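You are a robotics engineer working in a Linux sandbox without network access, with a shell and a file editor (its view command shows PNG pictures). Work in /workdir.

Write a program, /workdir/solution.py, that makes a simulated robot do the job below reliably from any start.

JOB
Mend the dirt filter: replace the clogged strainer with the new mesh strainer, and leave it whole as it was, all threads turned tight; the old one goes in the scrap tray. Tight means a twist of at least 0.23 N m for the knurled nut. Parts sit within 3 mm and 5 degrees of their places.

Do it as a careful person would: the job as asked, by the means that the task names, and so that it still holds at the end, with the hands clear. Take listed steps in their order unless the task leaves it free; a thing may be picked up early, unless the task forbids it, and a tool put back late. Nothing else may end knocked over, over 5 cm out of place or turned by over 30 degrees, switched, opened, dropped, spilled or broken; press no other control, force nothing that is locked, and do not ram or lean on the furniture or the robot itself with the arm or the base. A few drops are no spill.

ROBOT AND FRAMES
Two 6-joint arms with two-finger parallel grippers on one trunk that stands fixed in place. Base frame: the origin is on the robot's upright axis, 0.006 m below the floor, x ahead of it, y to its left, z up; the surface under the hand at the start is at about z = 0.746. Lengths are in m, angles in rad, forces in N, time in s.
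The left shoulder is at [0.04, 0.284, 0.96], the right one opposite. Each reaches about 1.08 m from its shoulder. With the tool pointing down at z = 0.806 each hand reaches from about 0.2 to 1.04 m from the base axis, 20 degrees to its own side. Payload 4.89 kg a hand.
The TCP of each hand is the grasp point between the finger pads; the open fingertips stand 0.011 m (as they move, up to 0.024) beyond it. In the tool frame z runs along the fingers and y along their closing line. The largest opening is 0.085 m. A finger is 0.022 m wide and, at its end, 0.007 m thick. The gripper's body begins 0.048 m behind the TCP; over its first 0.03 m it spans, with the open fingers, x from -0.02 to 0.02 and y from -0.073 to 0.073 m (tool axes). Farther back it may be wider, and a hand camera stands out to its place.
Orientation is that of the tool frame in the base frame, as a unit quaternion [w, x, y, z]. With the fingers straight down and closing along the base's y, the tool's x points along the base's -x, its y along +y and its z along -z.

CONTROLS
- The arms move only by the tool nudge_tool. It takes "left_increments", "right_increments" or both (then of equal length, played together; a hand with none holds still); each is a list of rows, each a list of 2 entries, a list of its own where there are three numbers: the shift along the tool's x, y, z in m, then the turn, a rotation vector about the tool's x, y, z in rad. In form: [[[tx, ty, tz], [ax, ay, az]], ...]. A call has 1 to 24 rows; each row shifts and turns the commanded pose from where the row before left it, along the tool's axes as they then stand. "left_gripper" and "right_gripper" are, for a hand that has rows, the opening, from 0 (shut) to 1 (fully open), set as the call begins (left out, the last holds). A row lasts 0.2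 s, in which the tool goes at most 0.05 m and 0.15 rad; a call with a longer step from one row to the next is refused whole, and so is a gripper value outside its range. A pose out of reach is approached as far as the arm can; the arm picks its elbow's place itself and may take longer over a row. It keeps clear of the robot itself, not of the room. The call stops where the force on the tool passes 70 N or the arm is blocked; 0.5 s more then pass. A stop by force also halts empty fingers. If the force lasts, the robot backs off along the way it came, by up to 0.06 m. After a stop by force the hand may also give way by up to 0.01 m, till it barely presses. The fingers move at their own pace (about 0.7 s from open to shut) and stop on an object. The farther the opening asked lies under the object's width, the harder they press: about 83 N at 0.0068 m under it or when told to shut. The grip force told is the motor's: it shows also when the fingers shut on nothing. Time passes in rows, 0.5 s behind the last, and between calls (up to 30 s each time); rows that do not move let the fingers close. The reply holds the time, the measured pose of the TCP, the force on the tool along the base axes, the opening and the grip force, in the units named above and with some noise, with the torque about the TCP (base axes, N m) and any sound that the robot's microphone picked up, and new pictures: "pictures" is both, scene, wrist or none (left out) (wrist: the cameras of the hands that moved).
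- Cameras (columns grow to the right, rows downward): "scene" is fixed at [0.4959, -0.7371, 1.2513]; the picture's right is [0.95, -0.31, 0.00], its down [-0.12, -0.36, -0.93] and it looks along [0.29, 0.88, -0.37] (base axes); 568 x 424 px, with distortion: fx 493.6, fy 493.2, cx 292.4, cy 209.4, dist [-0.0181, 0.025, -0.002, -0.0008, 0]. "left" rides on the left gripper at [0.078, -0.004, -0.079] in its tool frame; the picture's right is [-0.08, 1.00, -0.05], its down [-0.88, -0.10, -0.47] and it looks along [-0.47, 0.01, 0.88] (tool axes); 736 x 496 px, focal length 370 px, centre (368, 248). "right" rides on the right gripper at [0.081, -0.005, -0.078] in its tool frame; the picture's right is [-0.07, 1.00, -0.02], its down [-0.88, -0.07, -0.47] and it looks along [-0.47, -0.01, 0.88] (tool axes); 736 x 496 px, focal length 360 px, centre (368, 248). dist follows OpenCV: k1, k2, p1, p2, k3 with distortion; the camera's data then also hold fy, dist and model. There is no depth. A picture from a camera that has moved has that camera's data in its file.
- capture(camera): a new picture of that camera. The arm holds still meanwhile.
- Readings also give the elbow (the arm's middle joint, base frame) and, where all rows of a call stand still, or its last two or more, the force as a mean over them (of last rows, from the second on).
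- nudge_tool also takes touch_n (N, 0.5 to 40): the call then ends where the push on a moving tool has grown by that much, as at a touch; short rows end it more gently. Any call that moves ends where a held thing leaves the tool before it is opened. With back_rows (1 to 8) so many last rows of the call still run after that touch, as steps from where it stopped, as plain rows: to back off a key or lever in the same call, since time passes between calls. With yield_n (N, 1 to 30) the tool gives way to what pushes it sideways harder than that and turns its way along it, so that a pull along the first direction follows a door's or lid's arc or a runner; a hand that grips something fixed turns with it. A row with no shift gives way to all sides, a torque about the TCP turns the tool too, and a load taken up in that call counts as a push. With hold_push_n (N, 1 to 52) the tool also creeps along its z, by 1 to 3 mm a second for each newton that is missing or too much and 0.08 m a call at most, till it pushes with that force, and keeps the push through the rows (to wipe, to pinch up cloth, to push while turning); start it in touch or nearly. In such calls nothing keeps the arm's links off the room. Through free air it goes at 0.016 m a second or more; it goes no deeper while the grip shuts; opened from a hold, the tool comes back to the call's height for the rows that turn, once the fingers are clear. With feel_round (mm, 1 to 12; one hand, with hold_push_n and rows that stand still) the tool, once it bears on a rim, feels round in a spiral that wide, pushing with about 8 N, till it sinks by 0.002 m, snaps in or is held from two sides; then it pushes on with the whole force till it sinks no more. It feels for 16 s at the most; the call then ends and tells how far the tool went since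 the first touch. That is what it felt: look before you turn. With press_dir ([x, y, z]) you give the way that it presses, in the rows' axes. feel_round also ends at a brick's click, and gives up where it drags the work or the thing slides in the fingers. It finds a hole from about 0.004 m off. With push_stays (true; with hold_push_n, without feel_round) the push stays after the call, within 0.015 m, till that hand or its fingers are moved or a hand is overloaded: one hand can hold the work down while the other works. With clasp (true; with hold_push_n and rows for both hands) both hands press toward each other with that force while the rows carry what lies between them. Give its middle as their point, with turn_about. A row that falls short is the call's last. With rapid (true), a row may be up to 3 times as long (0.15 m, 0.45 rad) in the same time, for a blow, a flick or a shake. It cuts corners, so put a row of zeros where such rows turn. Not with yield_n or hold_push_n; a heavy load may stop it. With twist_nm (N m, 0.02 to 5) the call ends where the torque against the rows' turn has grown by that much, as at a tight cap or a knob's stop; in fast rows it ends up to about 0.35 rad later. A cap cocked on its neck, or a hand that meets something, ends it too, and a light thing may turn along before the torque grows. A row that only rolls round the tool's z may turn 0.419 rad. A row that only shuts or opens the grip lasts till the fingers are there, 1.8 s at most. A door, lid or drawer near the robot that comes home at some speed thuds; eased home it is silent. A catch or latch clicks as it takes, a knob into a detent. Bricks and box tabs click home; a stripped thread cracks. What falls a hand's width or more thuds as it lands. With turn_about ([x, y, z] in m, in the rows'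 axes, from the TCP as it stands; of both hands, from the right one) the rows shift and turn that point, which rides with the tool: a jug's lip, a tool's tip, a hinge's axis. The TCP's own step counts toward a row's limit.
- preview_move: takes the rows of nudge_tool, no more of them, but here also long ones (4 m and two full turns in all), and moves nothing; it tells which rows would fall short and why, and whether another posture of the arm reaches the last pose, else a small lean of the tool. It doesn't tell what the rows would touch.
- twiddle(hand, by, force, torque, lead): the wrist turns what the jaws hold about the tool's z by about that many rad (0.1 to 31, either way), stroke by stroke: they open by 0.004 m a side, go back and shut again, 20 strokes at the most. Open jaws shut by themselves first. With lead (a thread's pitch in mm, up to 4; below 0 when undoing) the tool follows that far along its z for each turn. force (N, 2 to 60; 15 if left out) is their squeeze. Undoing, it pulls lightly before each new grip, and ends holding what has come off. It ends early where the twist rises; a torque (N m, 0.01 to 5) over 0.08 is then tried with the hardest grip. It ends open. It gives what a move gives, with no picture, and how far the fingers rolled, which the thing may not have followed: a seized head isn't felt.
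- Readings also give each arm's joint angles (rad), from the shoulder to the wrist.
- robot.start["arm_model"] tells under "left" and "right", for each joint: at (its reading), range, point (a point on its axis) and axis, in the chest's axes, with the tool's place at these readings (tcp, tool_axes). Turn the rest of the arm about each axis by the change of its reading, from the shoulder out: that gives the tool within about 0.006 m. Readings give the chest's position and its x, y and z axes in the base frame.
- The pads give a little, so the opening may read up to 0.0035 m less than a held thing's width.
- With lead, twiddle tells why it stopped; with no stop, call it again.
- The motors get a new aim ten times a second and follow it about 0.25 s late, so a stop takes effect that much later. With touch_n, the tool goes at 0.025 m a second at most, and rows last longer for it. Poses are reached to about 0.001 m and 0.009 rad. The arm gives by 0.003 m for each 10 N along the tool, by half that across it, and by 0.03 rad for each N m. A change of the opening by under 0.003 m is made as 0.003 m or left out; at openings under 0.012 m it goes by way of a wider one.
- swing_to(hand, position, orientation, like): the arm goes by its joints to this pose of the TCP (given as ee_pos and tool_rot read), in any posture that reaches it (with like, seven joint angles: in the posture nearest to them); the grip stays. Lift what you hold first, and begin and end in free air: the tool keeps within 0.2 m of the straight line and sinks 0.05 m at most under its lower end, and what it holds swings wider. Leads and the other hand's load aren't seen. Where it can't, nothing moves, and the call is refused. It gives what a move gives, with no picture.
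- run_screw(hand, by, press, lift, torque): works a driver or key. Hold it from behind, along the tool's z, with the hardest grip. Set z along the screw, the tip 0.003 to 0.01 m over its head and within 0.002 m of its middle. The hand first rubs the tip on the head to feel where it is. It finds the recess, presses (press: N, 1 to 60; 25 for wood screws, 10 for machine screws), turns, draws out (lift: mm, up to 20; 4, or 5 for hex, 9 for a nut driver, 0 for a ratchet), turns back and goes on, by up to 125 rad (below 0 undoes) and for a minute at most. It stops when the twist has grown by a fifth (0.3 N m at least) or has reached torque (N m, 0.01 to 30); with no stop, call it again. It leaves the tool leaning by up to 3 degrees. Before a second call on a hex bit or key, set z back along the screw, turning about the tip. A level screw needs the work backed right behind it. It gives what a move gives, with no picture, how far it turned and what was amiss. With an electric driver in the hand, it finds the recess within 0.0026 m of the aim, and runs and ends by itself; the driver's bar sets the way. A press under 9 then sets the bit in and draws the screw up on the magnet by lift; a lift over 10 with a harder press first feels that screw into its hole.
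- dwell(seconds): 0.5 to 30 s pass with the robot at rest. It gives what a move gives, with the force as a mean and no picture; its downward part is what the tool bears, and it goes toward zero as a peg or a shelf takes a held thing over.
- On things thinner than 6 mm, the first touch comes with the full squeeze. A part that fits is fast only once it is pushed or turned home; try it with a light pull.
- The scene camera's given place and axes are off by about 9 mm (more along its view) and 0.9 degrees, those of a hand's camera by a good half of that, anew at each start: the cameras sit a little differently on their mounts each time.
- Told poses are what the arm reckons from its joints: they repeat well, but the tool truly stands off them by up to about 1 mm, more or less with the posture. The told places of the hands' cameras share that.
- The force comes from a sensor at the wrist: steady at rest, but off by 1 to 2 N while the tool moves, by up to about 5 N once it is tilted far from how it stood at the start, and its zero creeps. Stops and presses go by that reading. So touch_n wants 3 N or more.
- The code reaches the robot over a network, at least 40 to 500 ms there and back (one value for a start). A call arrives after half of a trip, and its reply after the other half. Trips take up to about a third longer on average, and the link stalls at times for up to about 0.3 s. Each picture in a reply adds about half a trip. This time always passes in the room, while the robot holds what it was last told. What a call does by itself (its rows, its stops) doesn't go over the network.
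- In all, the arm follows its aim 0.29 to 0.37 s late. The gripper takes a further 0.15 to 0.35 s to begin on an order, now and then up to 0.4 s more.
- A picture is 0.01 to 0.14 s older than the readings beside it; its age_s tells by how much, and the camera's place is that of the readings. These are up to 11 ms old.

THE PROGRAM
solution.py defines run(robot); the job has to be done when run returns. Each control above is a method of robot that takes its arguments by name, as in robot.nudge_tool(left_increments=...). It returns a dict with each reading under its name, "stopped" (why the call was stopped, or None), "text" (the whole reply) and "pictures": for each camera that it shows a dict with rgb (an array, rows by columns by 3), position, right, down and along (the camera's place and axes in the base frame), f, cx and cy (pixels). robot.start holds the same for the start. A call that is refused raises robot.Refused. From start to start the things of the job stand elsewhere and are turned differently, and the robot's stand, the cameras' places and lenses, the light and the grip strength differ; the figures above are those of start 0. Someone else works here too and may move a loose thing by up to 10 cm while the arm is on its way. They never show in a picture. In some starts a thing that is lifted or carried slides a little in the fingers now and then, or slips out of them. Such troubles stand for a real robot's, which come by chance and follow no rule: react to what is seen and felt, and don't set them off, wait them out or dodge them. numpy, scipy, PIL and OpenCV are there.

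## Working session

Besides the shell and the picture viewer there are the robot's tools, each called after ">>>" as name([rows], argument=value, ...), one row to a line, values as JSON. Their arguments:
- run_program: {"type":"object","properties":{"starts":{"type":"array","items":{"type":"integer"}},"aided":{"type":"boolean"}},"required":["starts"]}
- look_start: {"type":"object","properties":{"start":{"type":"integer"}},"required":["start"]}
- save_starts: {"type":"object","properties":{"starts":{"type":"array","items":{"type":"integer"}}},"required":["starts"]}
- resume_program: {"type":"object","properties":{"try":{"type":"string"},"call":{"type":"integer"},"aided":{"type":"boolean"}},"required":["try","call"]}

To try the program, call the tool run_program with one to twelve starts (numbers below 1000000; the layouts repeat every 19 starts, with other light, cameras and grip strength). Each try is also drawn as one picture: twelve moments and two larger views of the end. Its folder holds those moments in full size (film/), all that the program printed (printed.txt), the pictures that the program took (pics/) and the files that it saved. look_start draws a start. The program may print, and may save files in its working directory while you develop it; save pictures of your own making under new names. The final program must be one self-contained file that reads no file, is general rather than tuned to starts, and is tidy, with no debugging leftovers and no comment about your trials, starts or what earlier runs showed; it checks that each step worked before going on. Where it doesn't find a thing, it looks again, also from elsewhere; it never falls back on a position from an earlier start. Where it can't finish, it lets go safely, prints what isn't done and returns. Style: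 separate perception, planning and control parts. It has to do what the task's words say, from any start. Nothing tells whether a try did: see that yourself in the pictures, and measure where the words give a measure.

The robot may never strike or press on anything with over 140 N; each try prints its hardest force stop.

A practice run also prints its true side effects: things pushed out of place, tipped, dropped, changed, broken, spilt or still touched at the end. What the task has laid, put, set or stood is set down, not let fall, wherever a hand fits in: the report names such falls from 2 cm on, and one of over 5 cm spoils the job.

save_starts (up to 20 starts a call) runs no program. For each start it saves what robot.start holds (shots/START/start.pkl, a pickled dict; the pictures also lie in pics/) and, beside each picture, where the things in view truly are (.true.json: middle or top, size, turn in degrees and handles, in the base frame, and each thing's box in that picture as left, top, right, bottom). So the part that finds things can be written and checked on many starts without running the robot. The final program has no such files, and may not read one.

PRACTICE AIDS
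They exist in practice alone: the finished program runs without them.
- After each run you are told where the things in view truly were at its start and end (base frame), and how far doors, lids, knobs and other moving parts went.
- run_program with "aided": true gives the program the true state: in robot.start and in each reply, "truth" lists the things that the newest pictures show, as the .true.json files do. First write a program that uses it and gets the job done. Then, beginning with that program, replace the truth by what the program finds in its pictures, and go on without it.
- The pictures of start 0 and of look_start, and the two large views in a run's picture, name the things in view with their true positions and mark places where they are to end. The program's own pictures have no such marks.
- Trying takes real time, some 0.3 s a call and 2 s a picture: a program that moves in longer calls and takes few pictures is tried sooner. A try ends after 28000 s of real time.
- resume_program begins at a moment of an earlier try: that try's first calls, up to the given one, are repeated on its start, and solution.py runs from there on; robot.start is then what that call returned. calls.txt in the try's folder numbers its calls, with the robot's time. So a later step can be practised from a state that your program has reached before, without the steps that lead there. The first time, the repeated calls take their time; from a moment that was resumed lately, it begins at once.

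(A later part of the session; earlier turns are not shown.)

```bash
cd /workdir/dev && cat p2b_scene.py
```

```text
def edge_support(view, pixels, normals):
    """How well the picture has edges at these pixels (last but one axis) that face along the normals."""
    bins = np.round(np.arctan2(normals[:, 1], normals[:, 0]) * View.BINS / np.pi).astype(int) % View.BINS
    spots = np.clip(pixels + 0.5, 0, np.array(view.clear.shape[::-1]) - 1).astype(np.int32)
    return view.edge_maps[bins, spots[..., 1], spots[..., 0]]


class Grid:
    """Square cells over the table."""

    CELL = 0.005

    def __init__(self, middle, reach=0.75):
        self.middle, self.corner = middle, middle[:2] - reach
        steps = np.arange(0, 2 * reach, self.CELL)
        self.points = np.stack(np.meshgrid(self.corner[0] + steps, self.corner[1] + steps, middle[2],
                                           indexing="ij"), -1)[:, :, 0]

    def read(self, layer, points):
        index = np.clip(np.round((points[..., :2] - self.corner) / self.CELL), 0, len(layer) - 1).astype(int)
        return layer[index[..., 0], index[..., 1]]

    def bare(self, views, height=0.0):
        """Cells through which, at this height, some view sees the bare table."""
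        return np.any([sample(view.bare, view.project(self.points + height * UP)) > 0.5 for view in views], 0)

    def inset(self, layer):
        """How far each cell lies inside a region."""
        return ndimage.distance_transform_edt(layer) * self.CELL


def find_plate(views, foot, scale):
    """The filter's blue base plate."""
    half = PLATE * scale
    ends = box_corners([-0.93, -0.8, 0.8, 0.93], [-0.9, -0.75, -0.6, 0.6, 0.75, 0.9], [1]) * [*half, 0.008]
    blues = [view.likeness("blue") for view in views]
    headings = np.radians(np.arange(0, 180, 1.0))
    scores = [sum(sample(blue, view.project(foot + ends @ turn(UP * heading).T)).sum()
                  for view, blue in zip(views, blues)) for heading in headings]
    return Block(foot, headings[ndimage.gaussian_filter1d(scores, 4, mode="wrap").argmax()], half, 0.009 * scale)


def find_leaflet(views, grid):
    """The leaflet's stand, from the longest straight border between paper and table; or None.

    Its heading points from that border to its back.
    """
    bare = grid.bare(views)
    paper = np.zeros_like(bare)
    for view in views:
        white = cv2.morphologyEx((view.likeness("paper") > 0.5).astype(np.uint8), cv2.MORPH_CLOSE, np.ones((7, 7)))
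        patches, _ = ndimage.label(ndimage.binary_fill_holes(white) & (view.bare < 0.5))
        ink = np.bincount(patches.ravel(), (view.likeness("red") + view.likeness("blue")).ravel())
        printed = ((ink[patches] > 300) & (patches > 0)).astype(np.float32)
        paper |= sample(printed, view.project(grid.points)) > 0.5
    paper &= ~bare
    border = grid.points[paper & (grid.inset(~bare) < 0.012)]
    if len(border) < 30:
        return None
    nearest = min(border - grid.middle, key=np.linalg.norm)
    lines = []
    for heading in np.arctan2(nearest[1], nearest[0]) + np.radians(np.arange(-40, 41)):
        depths = border @ level(heading)
        votes, edges = np.histogram(depths, np.arange(depths.min() - 0.008, depths.max() + 0.012, 0.004))
        front = edges[np.convolve(votes, [1, 1, 1], "same").argmax()] + 0.002
        on = border[np.abs(depths - front) < 0.006]
        lines.append((on[grid.read(paper, on + 0.03 * level(heading))], heading, front - 0.003))
    on, heading, front = max(lines, key=lambda line: len(line[0]))
    if len(on) < 20:
        return None
    across = level(heading + np.pi / 2)
    low, high = np.percentile(on @ across, [0, 100])
    half_width = max(high - low, 2 * LEAFLET[1] - (high - low)) / 2
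    middle = (front + LEAFLET[0] / 2) * level(heading) + (low + high) / 2 * across
    return Block(at_height(middle, grid.middle[2]), heading, np.array([LEAFLET[0] / 2, half_width]), LEAFLET[2])


def find_tray(views, grid, taken):
    """The tray: a box of about its size, with bare table round it, where nothing else is known; or None."""
    solid = ~grid.bare(views) & ~grid.bare(views, TRAY_RIM)
    core = grid.inset(solid & ~taken) > 0.04
    blobs, count = ndimage.label(core)
    best, best_share = None, 0.6
    for i in range(1, count + 1):
        away = grid.inset(blobs != i)
        middle, size, degrees = cv2.minAreaRect(grid.points[away <= 0.04][:, :2].astype(np.float32))
        share = (~solid | taken)[(away > 0.055) & (away < 0.07)].mean()
        if 0.085 < min(size) and max(size) < 0.2 and share > best_share:
            best = Block(at_height(middle, grid.middle[2]), np.radians(degrees), np.array(size) / 2, TRAY_RIM)
            best_share = share
    return best


def colour_spots(shape, views, grid, heights, allowed, count):
    """The likeliest middles of a part, by its colour in all views that should see it."""
    likes = []
    for view in views:
        size = view.focal[0] * shape.radius / (view.eye[2] - grid.middle[2])
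        likes.append(blur(view.likeness(shape.colour) * (1 - view.bare), 0.5 * size))
    scores = []
    for height in heights:
        pixels = [view.project(grid.points + height * UP) for view in views]
        sees = np.array([sample(view.clear, at) for view, at in zip(views, pixels)])
        votes = np.array([np.sqrt(sample(like, at)) - 2 * sample(view.bare, at)
                          for view, like, at in zip(views, likes, pixels)])
        scores.append((votes * sees).sum(0) / (sees.sum(0) + 0.5) * allowed(grid.points + height * UP))
    scores, spots = np.array(scores), []
    while len(spots) < count and scores.max() > 0.25:
        layer, i, j = np.unravel_index(scores.argmax(), scores.shape)
        spots.append(grid.points[i, j] + heights[layer] * UP)
        scores[:, np.linalg.norm(grid.points - grid.points[i, j], axis=2) < 0.02] = 0
    return spots


def match_near(shape, place, views, offsets):
    """The shift among those given that best lays the part's edges on those of the pictures."""
    total, weight = np.zeros(len(offsets)), 20.0
    for view in views:
        points, normals, kinds = visible_edges(shape, place, view, 32)
        pixels = view.project(points) + (view.project(place.middle + offsets) - view.project(place.middle))[:, None]
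        total += edge_support(view, pixels, normals) @ EdgeMatch.WEIGHT[kinds]
        weight += EdgeMatch.WEIGHT[kinds].sum()
    return total.max() / weight, Place(place.middle + offsets[total.argmax()], place.axis)


def looks_right(shape, place, views):
    """How well the colours bear out a place: the part's own within its outline, and dark in its bore."""
    shares, darks = [], []
    for view in views:
        body = view.shadow(hull_points(shape.scaled(0.92), place)) & (view.clear > 0)
        facing = unit(view.eye - place.middle) @ place.axis
        end = np.sign(facing) * shape.half
        mouth = replace(shape, drums=np.array([[0.8 * shape.bores[int(facing > 0)], end, end]]))
        bore = view.shadow(hull_points(mouth, place)) & (view.clear > 0)
        shares.append((view.likeness(shape.colour) * (1 - view.bare))[body & ~bore])
        if abs(facing) > 0.6 and bore.sum() > 10 and (body & ~bore).any():
            darks.append(np.percentile(view.rgb[bore].max(1), 25) / np.percentile(view.rgb[body & ~bore].max(1), 75))
    shares = np.concatenate(shares)
    return float(ramp(shares.sum() / max(len(shares), 100), 0.2, 0.6) * ramp(-np.median(darks or [0]), -1.0, -0.7))


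def best_fit(shape, views, guesses, offsets, shifts, tilting=False, keep=4):
    """Search round each guess and refine the best few. Gives the best place and how sure it is."""
    rough = sorted((match_near(shape, guess, views, offsets) for guess in guesses), key=lambda found: -found[0])
    best = guesses[0], 0.0
    for _, place in rough[:keep]:
        place, share, _ = fit_place(shape, place, views, shifts, frame_round(place.axis) if tilting else ())
        sure = share * looks_right(shape, place, views)
        if sure > best[1]:
            best = place, sure
    return best


def spread(reach, step):
    return np.arange(-round(reach / step), round(reach / step) + 1) * step


def find_shifted(shape, views, place, reach=0.015):
    """The part as it is thought to lie, but maybe shifted a little over the table."""
    return best_fit(shape, views, [place], box_corners(*[spread(reach, 0.001)] * 2, [0]), (X, Y))


def find_on_rod(shape, views, seat, highest):
    """The part on the rod, at its seat or up to so much above it."""
    return best_fit(shape, views, [seat], np.arange(-0.004, highest, 0.0005)[:, None] * UP, (UP,))


def find_fallen(shape, views, spot, floor=None):
    """The part near a spot in any attitude: resting at this height, or at any if none is given."""
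    axes = [np.cos(tilt) * UP + np.sin(tilt) * level(heading)
            for tilt in np.radians(np.arange(0, 91 if shape.reversible else 181, 15))
            for heading in np.linspace(0, 2 * np.pi, max(1, round(28 * np.sin(tilt))), endpoint=False)]
    reach = 0.008 + 0.3 * shape.half
    if floor is None:
        guesses = [Place(spot, axis) for axis in axes]
        offsets = box_corners(*[spread(reach, reach / 5)] * 3)
    else:
        guesses = [Place(at_height(spot, floor + shape.depth(axis)), axis) for axis in axes]
        offsets = box_corners(*[spread(reach + 0.004, 0.0015)] * 2, [0])
    return best_fit(shape, views, guesses, offsets, (X, Y, UP), tilting=True, keep=8)


def find_in_hand(shape, view, hold, wide=False):
    """The part between the fingers, in the tool's axes, where it may have slid and turned."""
    x, y, z = view.rot.T
    guesses = [Place(hold.middle, turn(Y * pitch) @ hold.axis).from_tool(view.pos, view.rot)
               for pitch in (spread(0.6, 0.06) if wide else [0.0])]
    steps = spread(0.012 + 0.4 * shape.half, 0.001) if wide else [0.0]
    rough = sorted((match_near(shape, guess, [view], box_corners(steps, [0], steps) @ view.rot.T)
                    for guess in guesses), key=lambda found: -found[0])
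    fits = [fit_place(shape, place, [view], (x, y, z), (y,), reaches=(5, 3, 2, 2)) for _, place in rough[:4]]
    place, share, _ = max(fits, key=lambda fit: fit[1])
    return place.in_tool(view.pos, view.rot), share


class World:
    """What is known of the things on the table."""

    def __init__(self, foot, scale):
        self.foot, self.scale, self.grid = foot, scale, Grid(foot)
        self.plate = self.leaflet = self.tray = None
        self.table = np.zeros(self.grid.points.shape[:2], bool)
        self.stack = ["old strainer", "insert", "bowl", "ring", "nut"]
        self.loose = {}

    @property
    def floor(self):
        return self.foot[2]

    @property
    def rod_top(self):
        return self.floor + ROD_TOP * self.scale

    def set_floor(self, height, scale):
        self.foot, self.scale = at_height(self.foot, height), scale
        self.grid = Grid(self.foot)
        self.plate, self.leaflet, self.tray = (block and replace(block, foot=at_height(block.foot, height))
                                               for block in (self.plate, self.leaflet, self.tray))
        for name, place in self.loose.items():
            axis = UP if place.tilt < 0.2 else place.axis
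            self.loose[name] = Place(at_height(place.middle, height + self.shape(name).depth(axis)), axis)

    def lift(self, name):
        """Note that a part is no longer where it was."""
        self.loose.pop(name, None)
        self.stack = [other for other in self.stack if other != name]

    def shape(self, name):
        return SHAPES[name].scaled(self.scale)

    def seat(self, name):
        return Place(self.foot + (SEAT[name] * self.scale + self.shape(name).half) * UP, UP)

    def part_block(self, name, place):
        shape, upright = self.shape(name), abs(place.axis[2])
        half = [shape.half * np.hypot(*place.axis[:2]), shape.radius * (1 - upright)]
        return Block(at_height(place.middle, self.floor), np.arctan2(place.axis[1], place.axis[0]), np.array(half),
                     place.middle[2] + shape.depth(-place.axis) - self.floor, shape.radius * upright)

    def blocks(self, without=None):
        """Everything that stands on the table, as blocks."""
        s = self.scale
        blocks = [self.plate, self.plate.piece((0, 0), (0.078 * s, 0.016 * s), 0.042 * s),
                  self.plate.piece((0, 0), (0.058 * s, 0.021 * s), 0.046 * s),
                  self.plate.piece((0, 0), (0, 0), 0.052 * s, 0.033 * s),
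                  self.plate.piece((0, 0), (0, 0), ROD_TOP * s, 0.004 * s)]
        places = {**{name: self.seat(name) for name in self.stack}, **self.loose}
        blocks += [self.part_block(name, place) for name, place in places.items() if name != without]
        if self.tray:
            long, wide = self.tray.half
            blocks.append(self.tray.piece((0, 0), self.tray.half, TRAY_FLOOR))
            for side in (-1, 1):
                blocks.append(self.tray.piece((side * (long - 0.002), 0), (0.004, wide), TRAY_RIM + 0.002))
                blocks.append(self.tray.piece((0, side * (wide - 0.002)), (long, 0.004), TRAY_RIM + 0.002))
        if self.leaflet:
            deep, wide = self.leaflet.half
            for share in np.arange(12) / 12:
                back = 0.7 * deep * share
                blocks.append(self.leaflet.piece((back, 0), (deep - back, wide), (share + 1 / 12) * LEAFLET[2]))
        return blocks

    def support(self, point, without=None):
        """The height of what is under a point."""
        return self.floor + max([b.height for b in self.blocks(without) if b.away(point) < 0], default=0.0)

    def is_empty(self, points, without=None):
        return ~np.any([(b.away(points) < 0) & (points[..., 2] < self.floor + b.height)
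                        for b in self.blocks(without)], 0)

    def unhidden(self, views, point, without=None):
        """The views with whatever stands between the camera and this point masked out."""
        masked = []
        for view in views:
            masked.append(copy(view))
            toward = point + 0.002 * unit(at_height(view.eye - point, 0))
            for block in self.blocks(without):
                if block.height > 0.012 and 0 < block.away(toward) < block.away(point):
                    masked[-1].clear = masked[-1].clear * ~view.shadow(block.hull(), 1)
        return masked

    def survey(self, views):
        """Note the bare table, the leaflet and the tray where the views show them."""
        self.table |= self.grid.bare(views)
        self.leaflet = self.leaflet or find_leaflet(views, self.grid)
        if not self.tray:
            taken = np.any([block.away(self.grid.points) < 0.012 for block in self.blocks()], 0)
            self.tray = find_tray(views, self.grid, taken)

    def gone(self, view):
        """The things in whose place this view shows the bare table."""
        things = {name: self.part_block(name, place) for name, place in self.loose.items()}
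        things.update({name: block for name, block in (("tray", self.tray), ("leaflet", self.leaflet)) if block})
        bare = self.grid.bare([view])
        insets = {"tray": 0.015, "leaflet": 0.05}
        return [name for name, block in things.items()
                if (bare & (block.away(self.grid.points) < -insets.get(name, 0.008))).sum() > 3 + 6 * (name in insets)]

    def find(self, name, views, near=None):
        """Search the views for a loose part. Gives its likeliest place and how sure that is."""
        shape = self.shape(name)

        def allowed(points):
            close = True if near is None else np.linalg.norm((points - near)[..., :2], axis=-1) < 0.05
            return self.is_empty(points, name) & close

        def standing(seen, spot):
            return find_shifted(shape, seen, Place(spot, UP))

        def resting(seen, spot):
            return find_fallen(shape, seen, spot, self.support(spot, name))

        def lodged(seen, spot):
            return find_fallen(shape, seen, spot)

        best = None, 0.0
        heights = np.arange(min(shape.half, shape.radius), 0.1, 0.006)
        for search, levels, count in ((standing, [shape.half], 5), (resting, heights, 3), (lodged, heights, 2)):
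            for spot in colour_spots(shape, views, self.grid, levels, allowed, count):
                best = max(best, search(self.unhidden(views, spot, name), spot), key=lambda found: found[1])
                if best[1] > CERTAIN and (near is None or search is not standing):
                    return best
        return best
```

```bash
cd /workdir/dev && cat kin.py p3_plan.py p4_control.py
```

```text
# ======================================================================================
# Planning
# ======================================================================================

class Kinematics:
    """Reach and wrist roll of one arm, from the link lengths in its model."""

    ROLL_LIMIT = 2.95

    def __init__(self, start, side):
        model = start["arm_model"][side]
        origin, axes = np.array(start["chest position"]), np.array(start["chest axes"])
        joints = origin + np.array(model["point"]) @ axes
        tcp = origin + np.array(model["tcp"]) @ axes
        along = np.array(model["tool_axes"][2]) @ axes
        across = np.array(model["axis"][1]) @ axes
        self.base = joints[0]
        self.span = sum(np.linalg.norm(np.cross(joints[b] - joints[a], across))
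                        for a, b in ((1, 3), (3, 4)))
        self.hand = (tcp - joints[5]) @ along
        wrist = tcp - self.hand * along
        self.neck = np.linalg.norm(wrist - joints[5])
        self.offset = (wrist - self.base) @ across

    def heading(self, point):
        """Heading of the arm's plane with the wrist over this point."""
        x, y = point[:2] - self.base[:2]
        return np.arctan2(y, x) - np.arcsin(np.clip(self.offset / np.hypot(x, y), -1, 1))

    def posture(self, pos, along):
        """The tool's axes at zero roll, the wrist's place and the place of the forearm's end."""
        wrist = pos - self.hand * along
        across = level(self.heading(wrist) + np.pi / 2)
        out = unit(np.cross(along, across))
        neutral = np.column_stack([-out, np.cross(out, along), along])
        return neutral, wrist, wrist - self.offset * across - self.neck * out

    def roll(self, pos, rot):
        local = self.posture(pos, rot[:, 2])[0].T @ rot[:, 0]
        return np.arctan2(local[1], local[0])

    def slack(self, pos, rot):
        """How much farther the arm could stretch."""
        return self.span - np.linalg.norm(self.posture(pos, rot[:, 2])[2] - self.base)

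    def reaches(self, pos, rot, spare=0.008):
        return spare < self.slack(pos, rot) < 0.55 and abs(self.roll(pos, rot)) < self.ROLL_LIMIT

    def between(self, start, goal, count):
        """Poses along a straight line that roll the wrist the way its joint allows."""
        rolls = self.roll(*start), self.roll(*goal)
        poses = []
        for t in np.linspace(0, 1, count + 1):
            pos = (1 - t) * start[0] + t * goal[0]
            along = unit((1 - t) * start[1][:, 2] + t * goal[1][:, 2])
            poses.append((pos, self.posture(pos, along)[0] @ turn(UP * np.interp(t, (0, 1), rolls))))
        return poses

    def steps(self, start, goal, step):
        """Such poses, at most step metres apart and turning by no more than a row may."""
        count = max(1, int(np.ceil(np.linalg.norm(goal[0] - start[0]) / step)),
                    int(abs(self.roll(*goal) - self.roll(*start)) / 0.2))
        while count < 300:
            poses = self.between(start, goal, count)
            if max(np.linalg.norm(rotvec(a[1].T @ b[1])) for a, b in zip(poses, poses[1:])) < 0.13:
                return poses
            count += 1 + count // 8
        raise Trouble("the wrist cannot turn that way")


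def hand_spheres(gap):
    """The hand as spheres (x, y, z, radius) in the tool's axes."""
    tip, inner = fingertip(gap), gap / 2
    finger = np.array([(0.007, inner + 0.004, tip - 0.004, 0.004), (0.002, inner + 0.008, tip - 0.009, 0.006),
                       (0.004, inner + 0.009, tip - 0.023, 0.009), (0.005, inner + 0.016, tip - 0.05, 0.016),
                       (0.003, 0.04 + gap / 5, -0.052, 0.018), (0, 0.02, -0.078, 0.027)])
    body = [(0, 0, -0.11, 0.042), (0, 0, -0.155, 0.045), (0, 0, -0.2, 0.048), (0, 0, -0.25, 0.06),
            (0.087, 0, -0.09, 0.035), (0.055, 0, -0.11, 0.02), (-0.05, 0, -0.11, 0.027)]
    return np.vstack([finger * [x, y, 1, 1] for x, y in product((-1, 1), repeat=2)] + [body])


def carrying(hold, place, like):
    """The tool pose, turned as little as may be from like, that brings a held part to a place."""
    rot = Rotation.align_vectors([place.axis], [like @ hold.axis])[0].as_matrix() @ like
    return place.middle - rot @ hold.middle, rot


@dataclass(frozen=True)
class Grasp:
    pos: np.ndarray
    rot: np.ndarray
    gap: float


class Planner:
    """Chooses poses, spots and ways for one arm among the things on the table."""

    YAWS = sorted(np.radians(np.arange(-180, 180, 15)), key=abs)
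    GRIP_DEPTH = {"nut": 0.0125, "ring": 0.011, "bowl": 0.024, "insert": 0.0105}

    def __init__(self, kin, world):
        self.kin, self.world = kin, world
        self.yaw = kin.heading(world.foot)

    def spheres(self, pos, rot, gap):
        hand = hand_spheres(gap)
        _, wrist, forearm = self.kin.posture(pos, rot[:, 2])
        neck = forearm + self.kin.offset * level(self.kin.heading(wrist) + np.pi / 2)
        return np.vstack([pos + hand[:, :3] @ rot.T, neck, forearm]), np.append(hand[:, 3], [0.065, 0.065])

    def clearance(self, pos, rot, gap, blocks):
        """The least room between hand and things. The fingertips may come close to flat ground."""
        centres, radii = self.spheres(pos, rot, gap)
        heights, tips = centres[:, 2] - self.world.floor, radii < 0.01

        def above(height):
            room = heights - radii - height
            return np.where(tips & (room > 0.001), room + 0.02, room)

        return min([above(0).min()] + [
            np.maximum(np.hypot(np.maximum(b.away(centres), 0), np.maximum(heights - b.height, 0)) - radii,
                       above(b.height) if b.height < 0.012 else -1).min() for b in blocks])

    def route(self, start, goal, gap, load=None):
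        """Poses from one to another, over whatever is in the way. A load is kept low."""
        blocks = self.world.blocks()
        count = 1 + int(np.linalg.norm((goal[0] - start[0])[:2]) / (0.035 if load is None else 0.02)
                        + abs(self.kin.roll(*goal) - self.kin.roll(*start)) / 0.28
                        + np.linalg.norm(goal[1][:, 2] - start[1][:, 2]) / 0.14)
        poses, heights = self.kin.between(start, goal, count), []
        for pos, rot in poses:
            centres, radii = self.spheres(pos, rot, gap)
            if load is not None:
                centres, radii = np.vstack([centres, pos + load @ rot.T]), np.append(radii, np.zeros(len(load)))
            under = np.full(len(radii), 0.1 if load is None else 0.004)
            for block in blocks:
                under = np.where(block.away(centres) < radii + 0.027, np.maximum(under, block.height), under)
            rise = (self.world.floor + under + 0.007 + radii - centres[:, 2]).max()
            heights.append(pos[2] + (max(rise, 0) if load is None else rise))
        heights = np.minimum(np.maximum.accumulate(heights), np.maximum.accumulate(heights[::-1])[::-1])
        way = [(at_height(start[0], max(heights[0], start[0][2])), start[1])]
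        for (a, a_rot), (b, b_rot), low, high in zip(poses, poses[1:], heights, heights[1:]):
            if high > max(low, way[-1][0][2]) + 0.02:
                way.append((at_height(a, high - 0.005), a_rot))
            if low > high + 0.02:
                way.append((at_height(b, low - 0.005), b_rot))
            way.append((at_height(b, high), b_rot))
        return way

    def outlook(self, target, height, yaw=0.0, back=0.0):
        """A pose in reach whose camera sees the target, from about this high and this far back."""
        yaw = self.yaw + yaw
        pos = at_height(target - back * level(yaw), self.world.floor + height)
        return within_reach(self.kin, pos, pointing_down(yaw))

    def grip_height(self, name):
        """How far above a part's middle the TCP stands in a straight grasp."""
        shape, scale = self.world.shape(name), self.world.scale
        if name.endswith("strainer"):
            return (ROD_TOP - SEAT[name]) * scale - PALM + 0.005 - shape.half
        return shape.half - self.GRIP_DEPTH[name] * scale + fingertip(shape.width)

    def grasp_at(self, name, place, rot, spare=0.018):
        """The grasp of a part with the tool turned so, the fingertips clear of what the part rests on."""
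        shape, along = self.world.shape(name), rot[:, 2]
        tip = fingertip(shape.width)
        if -along @ place.axis > 0.85:
            contact = shape.half - 0.005
            depth = self.grip_height(name) - contact
        else:
            contact, depth = shape.drums[-1, 1:].mean() + 0.001 * (len(shape.drums) > 1), tip - 0.012
            if shape.half > 0.02:
                contact = np.sign(-along @ place.axis) * max(0, shape.depth(turn_to_down(along) @ -place.axis) - 0.05)
        pos = place.middle + contact * place.axis - depth * along
        lowest = pos[2] + tip * along[2] - 0.011 * abs(rot[2, 0])
        short = place.middle[2] - shape.depth(place.axis) + 0.002 - lowest
        return Grasp(pos + max(short, 0) * UP, rot, min(shape.width + spare, JAW_MAX))

    def grasps(self, name, place, leans=(0.0,)):
        """Grasps of a loose part that are clear and in reach, the roomiest and straightest first."""
        blocks = self.world.blocks(without=name)
        if abs(place.axis[2]) > 0.995:
            yaws = [self.yaw + yaw for yaw in self.YAWS]
        else:
            heading = np.arctan2(place.axis[1], place.axis[0])
            yaws = [heading, heading + np.pi]
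        rated = []
        for lean, yaw, spare in product(leans, yaws, (0.018, 0.008)):
            grasp = self.grasp_at(name, place, pointing_down(yaw, lean), spare)
            if all(self.kin.reaches(grasp.pos + lift * UP, grasp.rot) for lift in (0, 0.11)):
                room = self.clearance(grasp.pos, grasp.rot, grasp.gap, blocks)
                cost = 0.02 * abs(lean) - 0.002 * np.cos(yaw - self.yaw) - 0.4 * spare - min(room, 0.012)
                if room > 0.0005:
                    rated.append((cost, grasp))
        return [grasp for _, grasp in sorted(rated, key=lambda pair: pair[0])]

    def set_down_pose(self, name, hold, spot, axis, like, yaws=YAWS):
        """A clear pose in reach that rests the held part on a spot with its axis this way; or None."""
        shape, blocks = self.world.shape(name), self.world.blocks(without=name)
        rot = carrying(hold, Place(spot, axis), like)[1]
        for yaw in yaws:
            turned = turn(UP * yaw) @ rot
            pos = spot + shape.depth(axis) * UP - turned @ hold.middle
            if (all(self.kin.reaches(pos + lift * UP, turned, 0.012) for lift in (0, 0.11))
                    and self.clearance(pos, turned, shape.width + 0.018, blocks) > 0.008):
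                return pos, turned
        return None

    def free_spots(self, name, near):
        """Spots on the table with room round them, close to a point and well within reach, the best first."""
        world, cells = self.world, self.world.grid.points
        room = np.min([block.away(cells) for block in world.blocks(without=name)], 0) - world.shape(name).radius
        edge = world.grid.inset(ndimage.binary_fill_holes(world.table | (room < 0.02)))
        stretch = np.linalg.norm((cells - self.kin.base)[..., :2], axis=-1) - self.kin.span
        cost = (np.linalg.norm((cells - near)[..., :2], axis=-1) + 3 * np.maximum(0.06 - room, 0)
                + np.maximum(0.15 - edge, 0) + 1.5 * np.maximum(stretch + 0.02, 0))
        cost[(room < 0.035) | (edge < 0.06) | ~world.table] = np.inf
        for _ in range(25):
            best = np.unravel_index(cost.argmin(), cost.shape)
            if np.isfinite(cost[best]):
                yield cells[best]
                cost[np.linalg.norm(cells - cells[best], axis=-1) < 0.05] = np.inf

    def parking_pose(self, name, hold, near, like, axis=UP):
        poses = (self.set_down_pose(name, hold, spot, axis, like) for spot in self.free_spots(name, near))
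        return next(filter(None, poses), None)

    def tray_pose(self, name, hold, like):
        """The pose that stands the held part in the tray, or else lays it there; or None."""
        tray, now = self.world.tray, like @ hold.axis
        nearer = unit(at_height(self.kin.base - tray.foot, 0))
        axes = [UP] if now[2] > 0.7 else [UP, unit(at_height(now, 0))]
        poses = (self.set_down_pose(name, hold, tray.foot + shift * nearer + TRAY_FLOOR * UP, axis, like)
                 for axis in axes for shift in (0, 0.012))
        return next(filter(None, poses), None)


def turn_to_down(direction):
    return Rotation.align_vectors([-UP], [direction])[0].as_matrix()


def within_reach(kin, pos, rot):
    """The pose, or one drawn back toward the arm's base and leaning out, that the arm can take."""
    for _ in range(60):
        outward = unit(at_height(pos - kin.base, 0))
        if kin.slack(pos, rot) < 0.015:
            pos = pos - 0.01 * outward
            if rot[2, 2] < -0.9:
                rot = turn(0.025 * np.cross(outward, UP)) @ rot
        elif np.linalg.norm((pos - kin.base)[:2]) < 0.36:
            pos = pos + 0.01 * outward
        elif abs(kin.roll(pos, rot)) > kin.ROLL_LIMIT - 0.05:
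            rot = rot @ turn(-0.1 * np.sign(kin.roll(pos, rot)) * UP)
    return pos, rot


# ======================================================================================
# Control
# ======================================================================================

class Slipped(Trouble):
    """The held part has left the fingers."""


class Arm:
    """Moves one arm to absolute poses, keeping track of the pose it was last told."""

    GIVE, PLAY = 0.0003, 0.0012
    TURN_GIVE, TURN_PLAY = 0.03, 0.008
    STILL = (np.zeros(3), np.zeros(3))

    def __init__(self, robot, side):
        self.robot, self.side = robot, side
        self.kin = Kinematics(robot.start, side)
        self._read(robot.start)
        self.aim, self.aim_rot = self.pos, self.rot

    def _read(self, reply):
        def get(name):
            return reply.get(f"{self.side}_{name}")

        self.pos = np.array(get("ee_pos"), float)
        self.rot = Rotation.from_quat(np.roll(get("tool_rot"), -1)).as_matrix()
        self.force = np.array(get("mean force") or get("force"), float)
        self.torque = np.array(get("torque"), float)
        self.gap, self.squeeze = get("finger_gap"), get("grip_force")

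    def _send(self, rows, gap=None, **options):
        """Play rows of (shift, turn). Tells whether a touch or twist ended them early."""
        options[f"{self.side}_increments"] = [[shift.tolist(), spin.tolist()] for shift, spin in rows]
        if gap is not None:
            options[f"{self.side}_gripper"] = float(np.clip(gap / JAW_MAX, 0, 1))
        reply = self.robot.nudge_tool(**options)
        self._read(reply)
        for shift, spin in rows:
            self.aim = self.aim + self.aim_rot @ shift
            self.aim_rot = self.aim_rot @ turn(spin)
        stopped = reply["stopped"] or ""
        short = "out of reach" in reply["text"]
        if short or "now the measured one" in stopped:
            self.aim, self.aim_rot = self.pos, self.rot
        elif stopped:
            way = unit(self.aim_rot @ rows[-1][0])
            self.aim = self.aim + way * ((self.pos - self.aim) @ way)
        DBG(quiet=" off %s %s" % (((self.aim - self.pos) * 1000).round(1), (rotvec(self.aim_rot @ self.rot.T) * 1000).round()))
        self._bound_aim()
        if "left the tool" in stopped:
            raise Slipped("the part slipped out of the fingers")
        if short or "passed its limit" in stopped or "blocked" in stopped:
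            raise Trouble(f"the {self.side} arm did not get to its aim")
        return bool(stopped)

    def _bound_aim(self):
        """Keep the reckoned aim within the joints' play of where the hand would be without load."""
        pos, rot = self.pos - self.GIVE * self.force, turn(-self.TURN_GIVE * self.torque) @ self.rot
        self.aim = pos + np.clip(self.aim - pos, -self.PLAY, self.PLAY)
        self.aim_rot = turn(np.clip(rotvec(self.aim_rot @ rot.T), -self.TURN_PLAY, self.TURN_PLAY)) @ rot

    def follow(self, poses, step=0.04, gap=None, **options):
        """Pass through poses, by at most step metres a row. Tells whether a touch or twist ended the move."""
        way = [(self.aim, self.aim_rot)]
        for pose in poses:
            way += self.kin.steps(way[-1], pose, step)[1:]
        for first in range(1, len(way), 24):
            part = [(self.aim, self.aim_rot)] + way[first:first + 24]
            rows = [(a_rot.T @ (b - a), rotvec(a_rot.T @ b_rot)) for (a, a_rot), (b, b_rot) in zip(part, part[1:])]
            if self._send(rows, gap, **options):
                return True
        return False

    def move(self, pos, rot=None, **options):
        return self.follow([(pos, self.aim_rot if rot is None else rot)], **options)

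    def to_height(self, z, **options):
        return self.move(at_height(self.aim, z), **options)

    def move_exactly(self, pos, rot, step=0.02):
        """Go to a pose and work off what the joints' friction leaves sideways."""
        self.move(pos, rot, step=step)
        for _ in range(3):
            miss = at_height(pos - self.pos, 0)
            if np.linalg.norm(miss) < 0.0005:
                break
            self.move(self.aim + 0.6 * miss)

    def screw(self, centre, angle, pitch, rate=0.125, **options):
        """Turn clockwise round an upright axis, sinking with a thread. Tells whether a twist ended the turn."""
        angles = np.linspace(0, angle, int(np.ceil(abs(angle) / rate)) + 1)[1:]
        return self.follow([(centre + turn(-UP * a) @ (self.aim - centre) - UP * pitch * a / (2 * np.pi),
                             turn(-UP * a) @ self.aim_rot) for a in angles], **options)

    def roll_to(self, roll):
        """Roll the wrist alone."""
        angle = roll - self.roll_now()
        count = int(abs(angle) / 0.4) + 1
        self._send([(np.zeros(3), UP * angle / count)] * count)

    def feel_height(self, guess):
        """Lower the fingertips on to a surface at about this height. Gives its true height."""
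        self.to_height(guess + fingertip(self.gap) + 0.014)
        if not self.to_height(guess + fingertip(self.gap) - 0.014, step=0.0012, touch_n=4):
            raise Trouble("the fingers felt nothing where the pictures show a surface")
        return self.pos[2] - fingertip(self.gap)

    def feel_down(self, force, width):
        """Bear down and feel round in a spiral till the load sinks."""
        self._send([self.STILL] * 3, hold_push_n=force, feel_round=width, press_dir=(-self.aim_rot[2]).tolist())

    def view(self, mount):
        self.rest()
        picture = self.robot.capture(camera=self.side)["pictures"][self.side]
        return View(picture, mount, self.pos, self.rot, self.gap)

    def roll_now(self):
        return self.kin.roll(self.aim, self.aim_rot)

    def jaws(self, gap):
        self._send([self.STILL], gap)

    def rest(self):
        """Stand still for a steady reading."""
        self._send([self.STILL] * 2)
```

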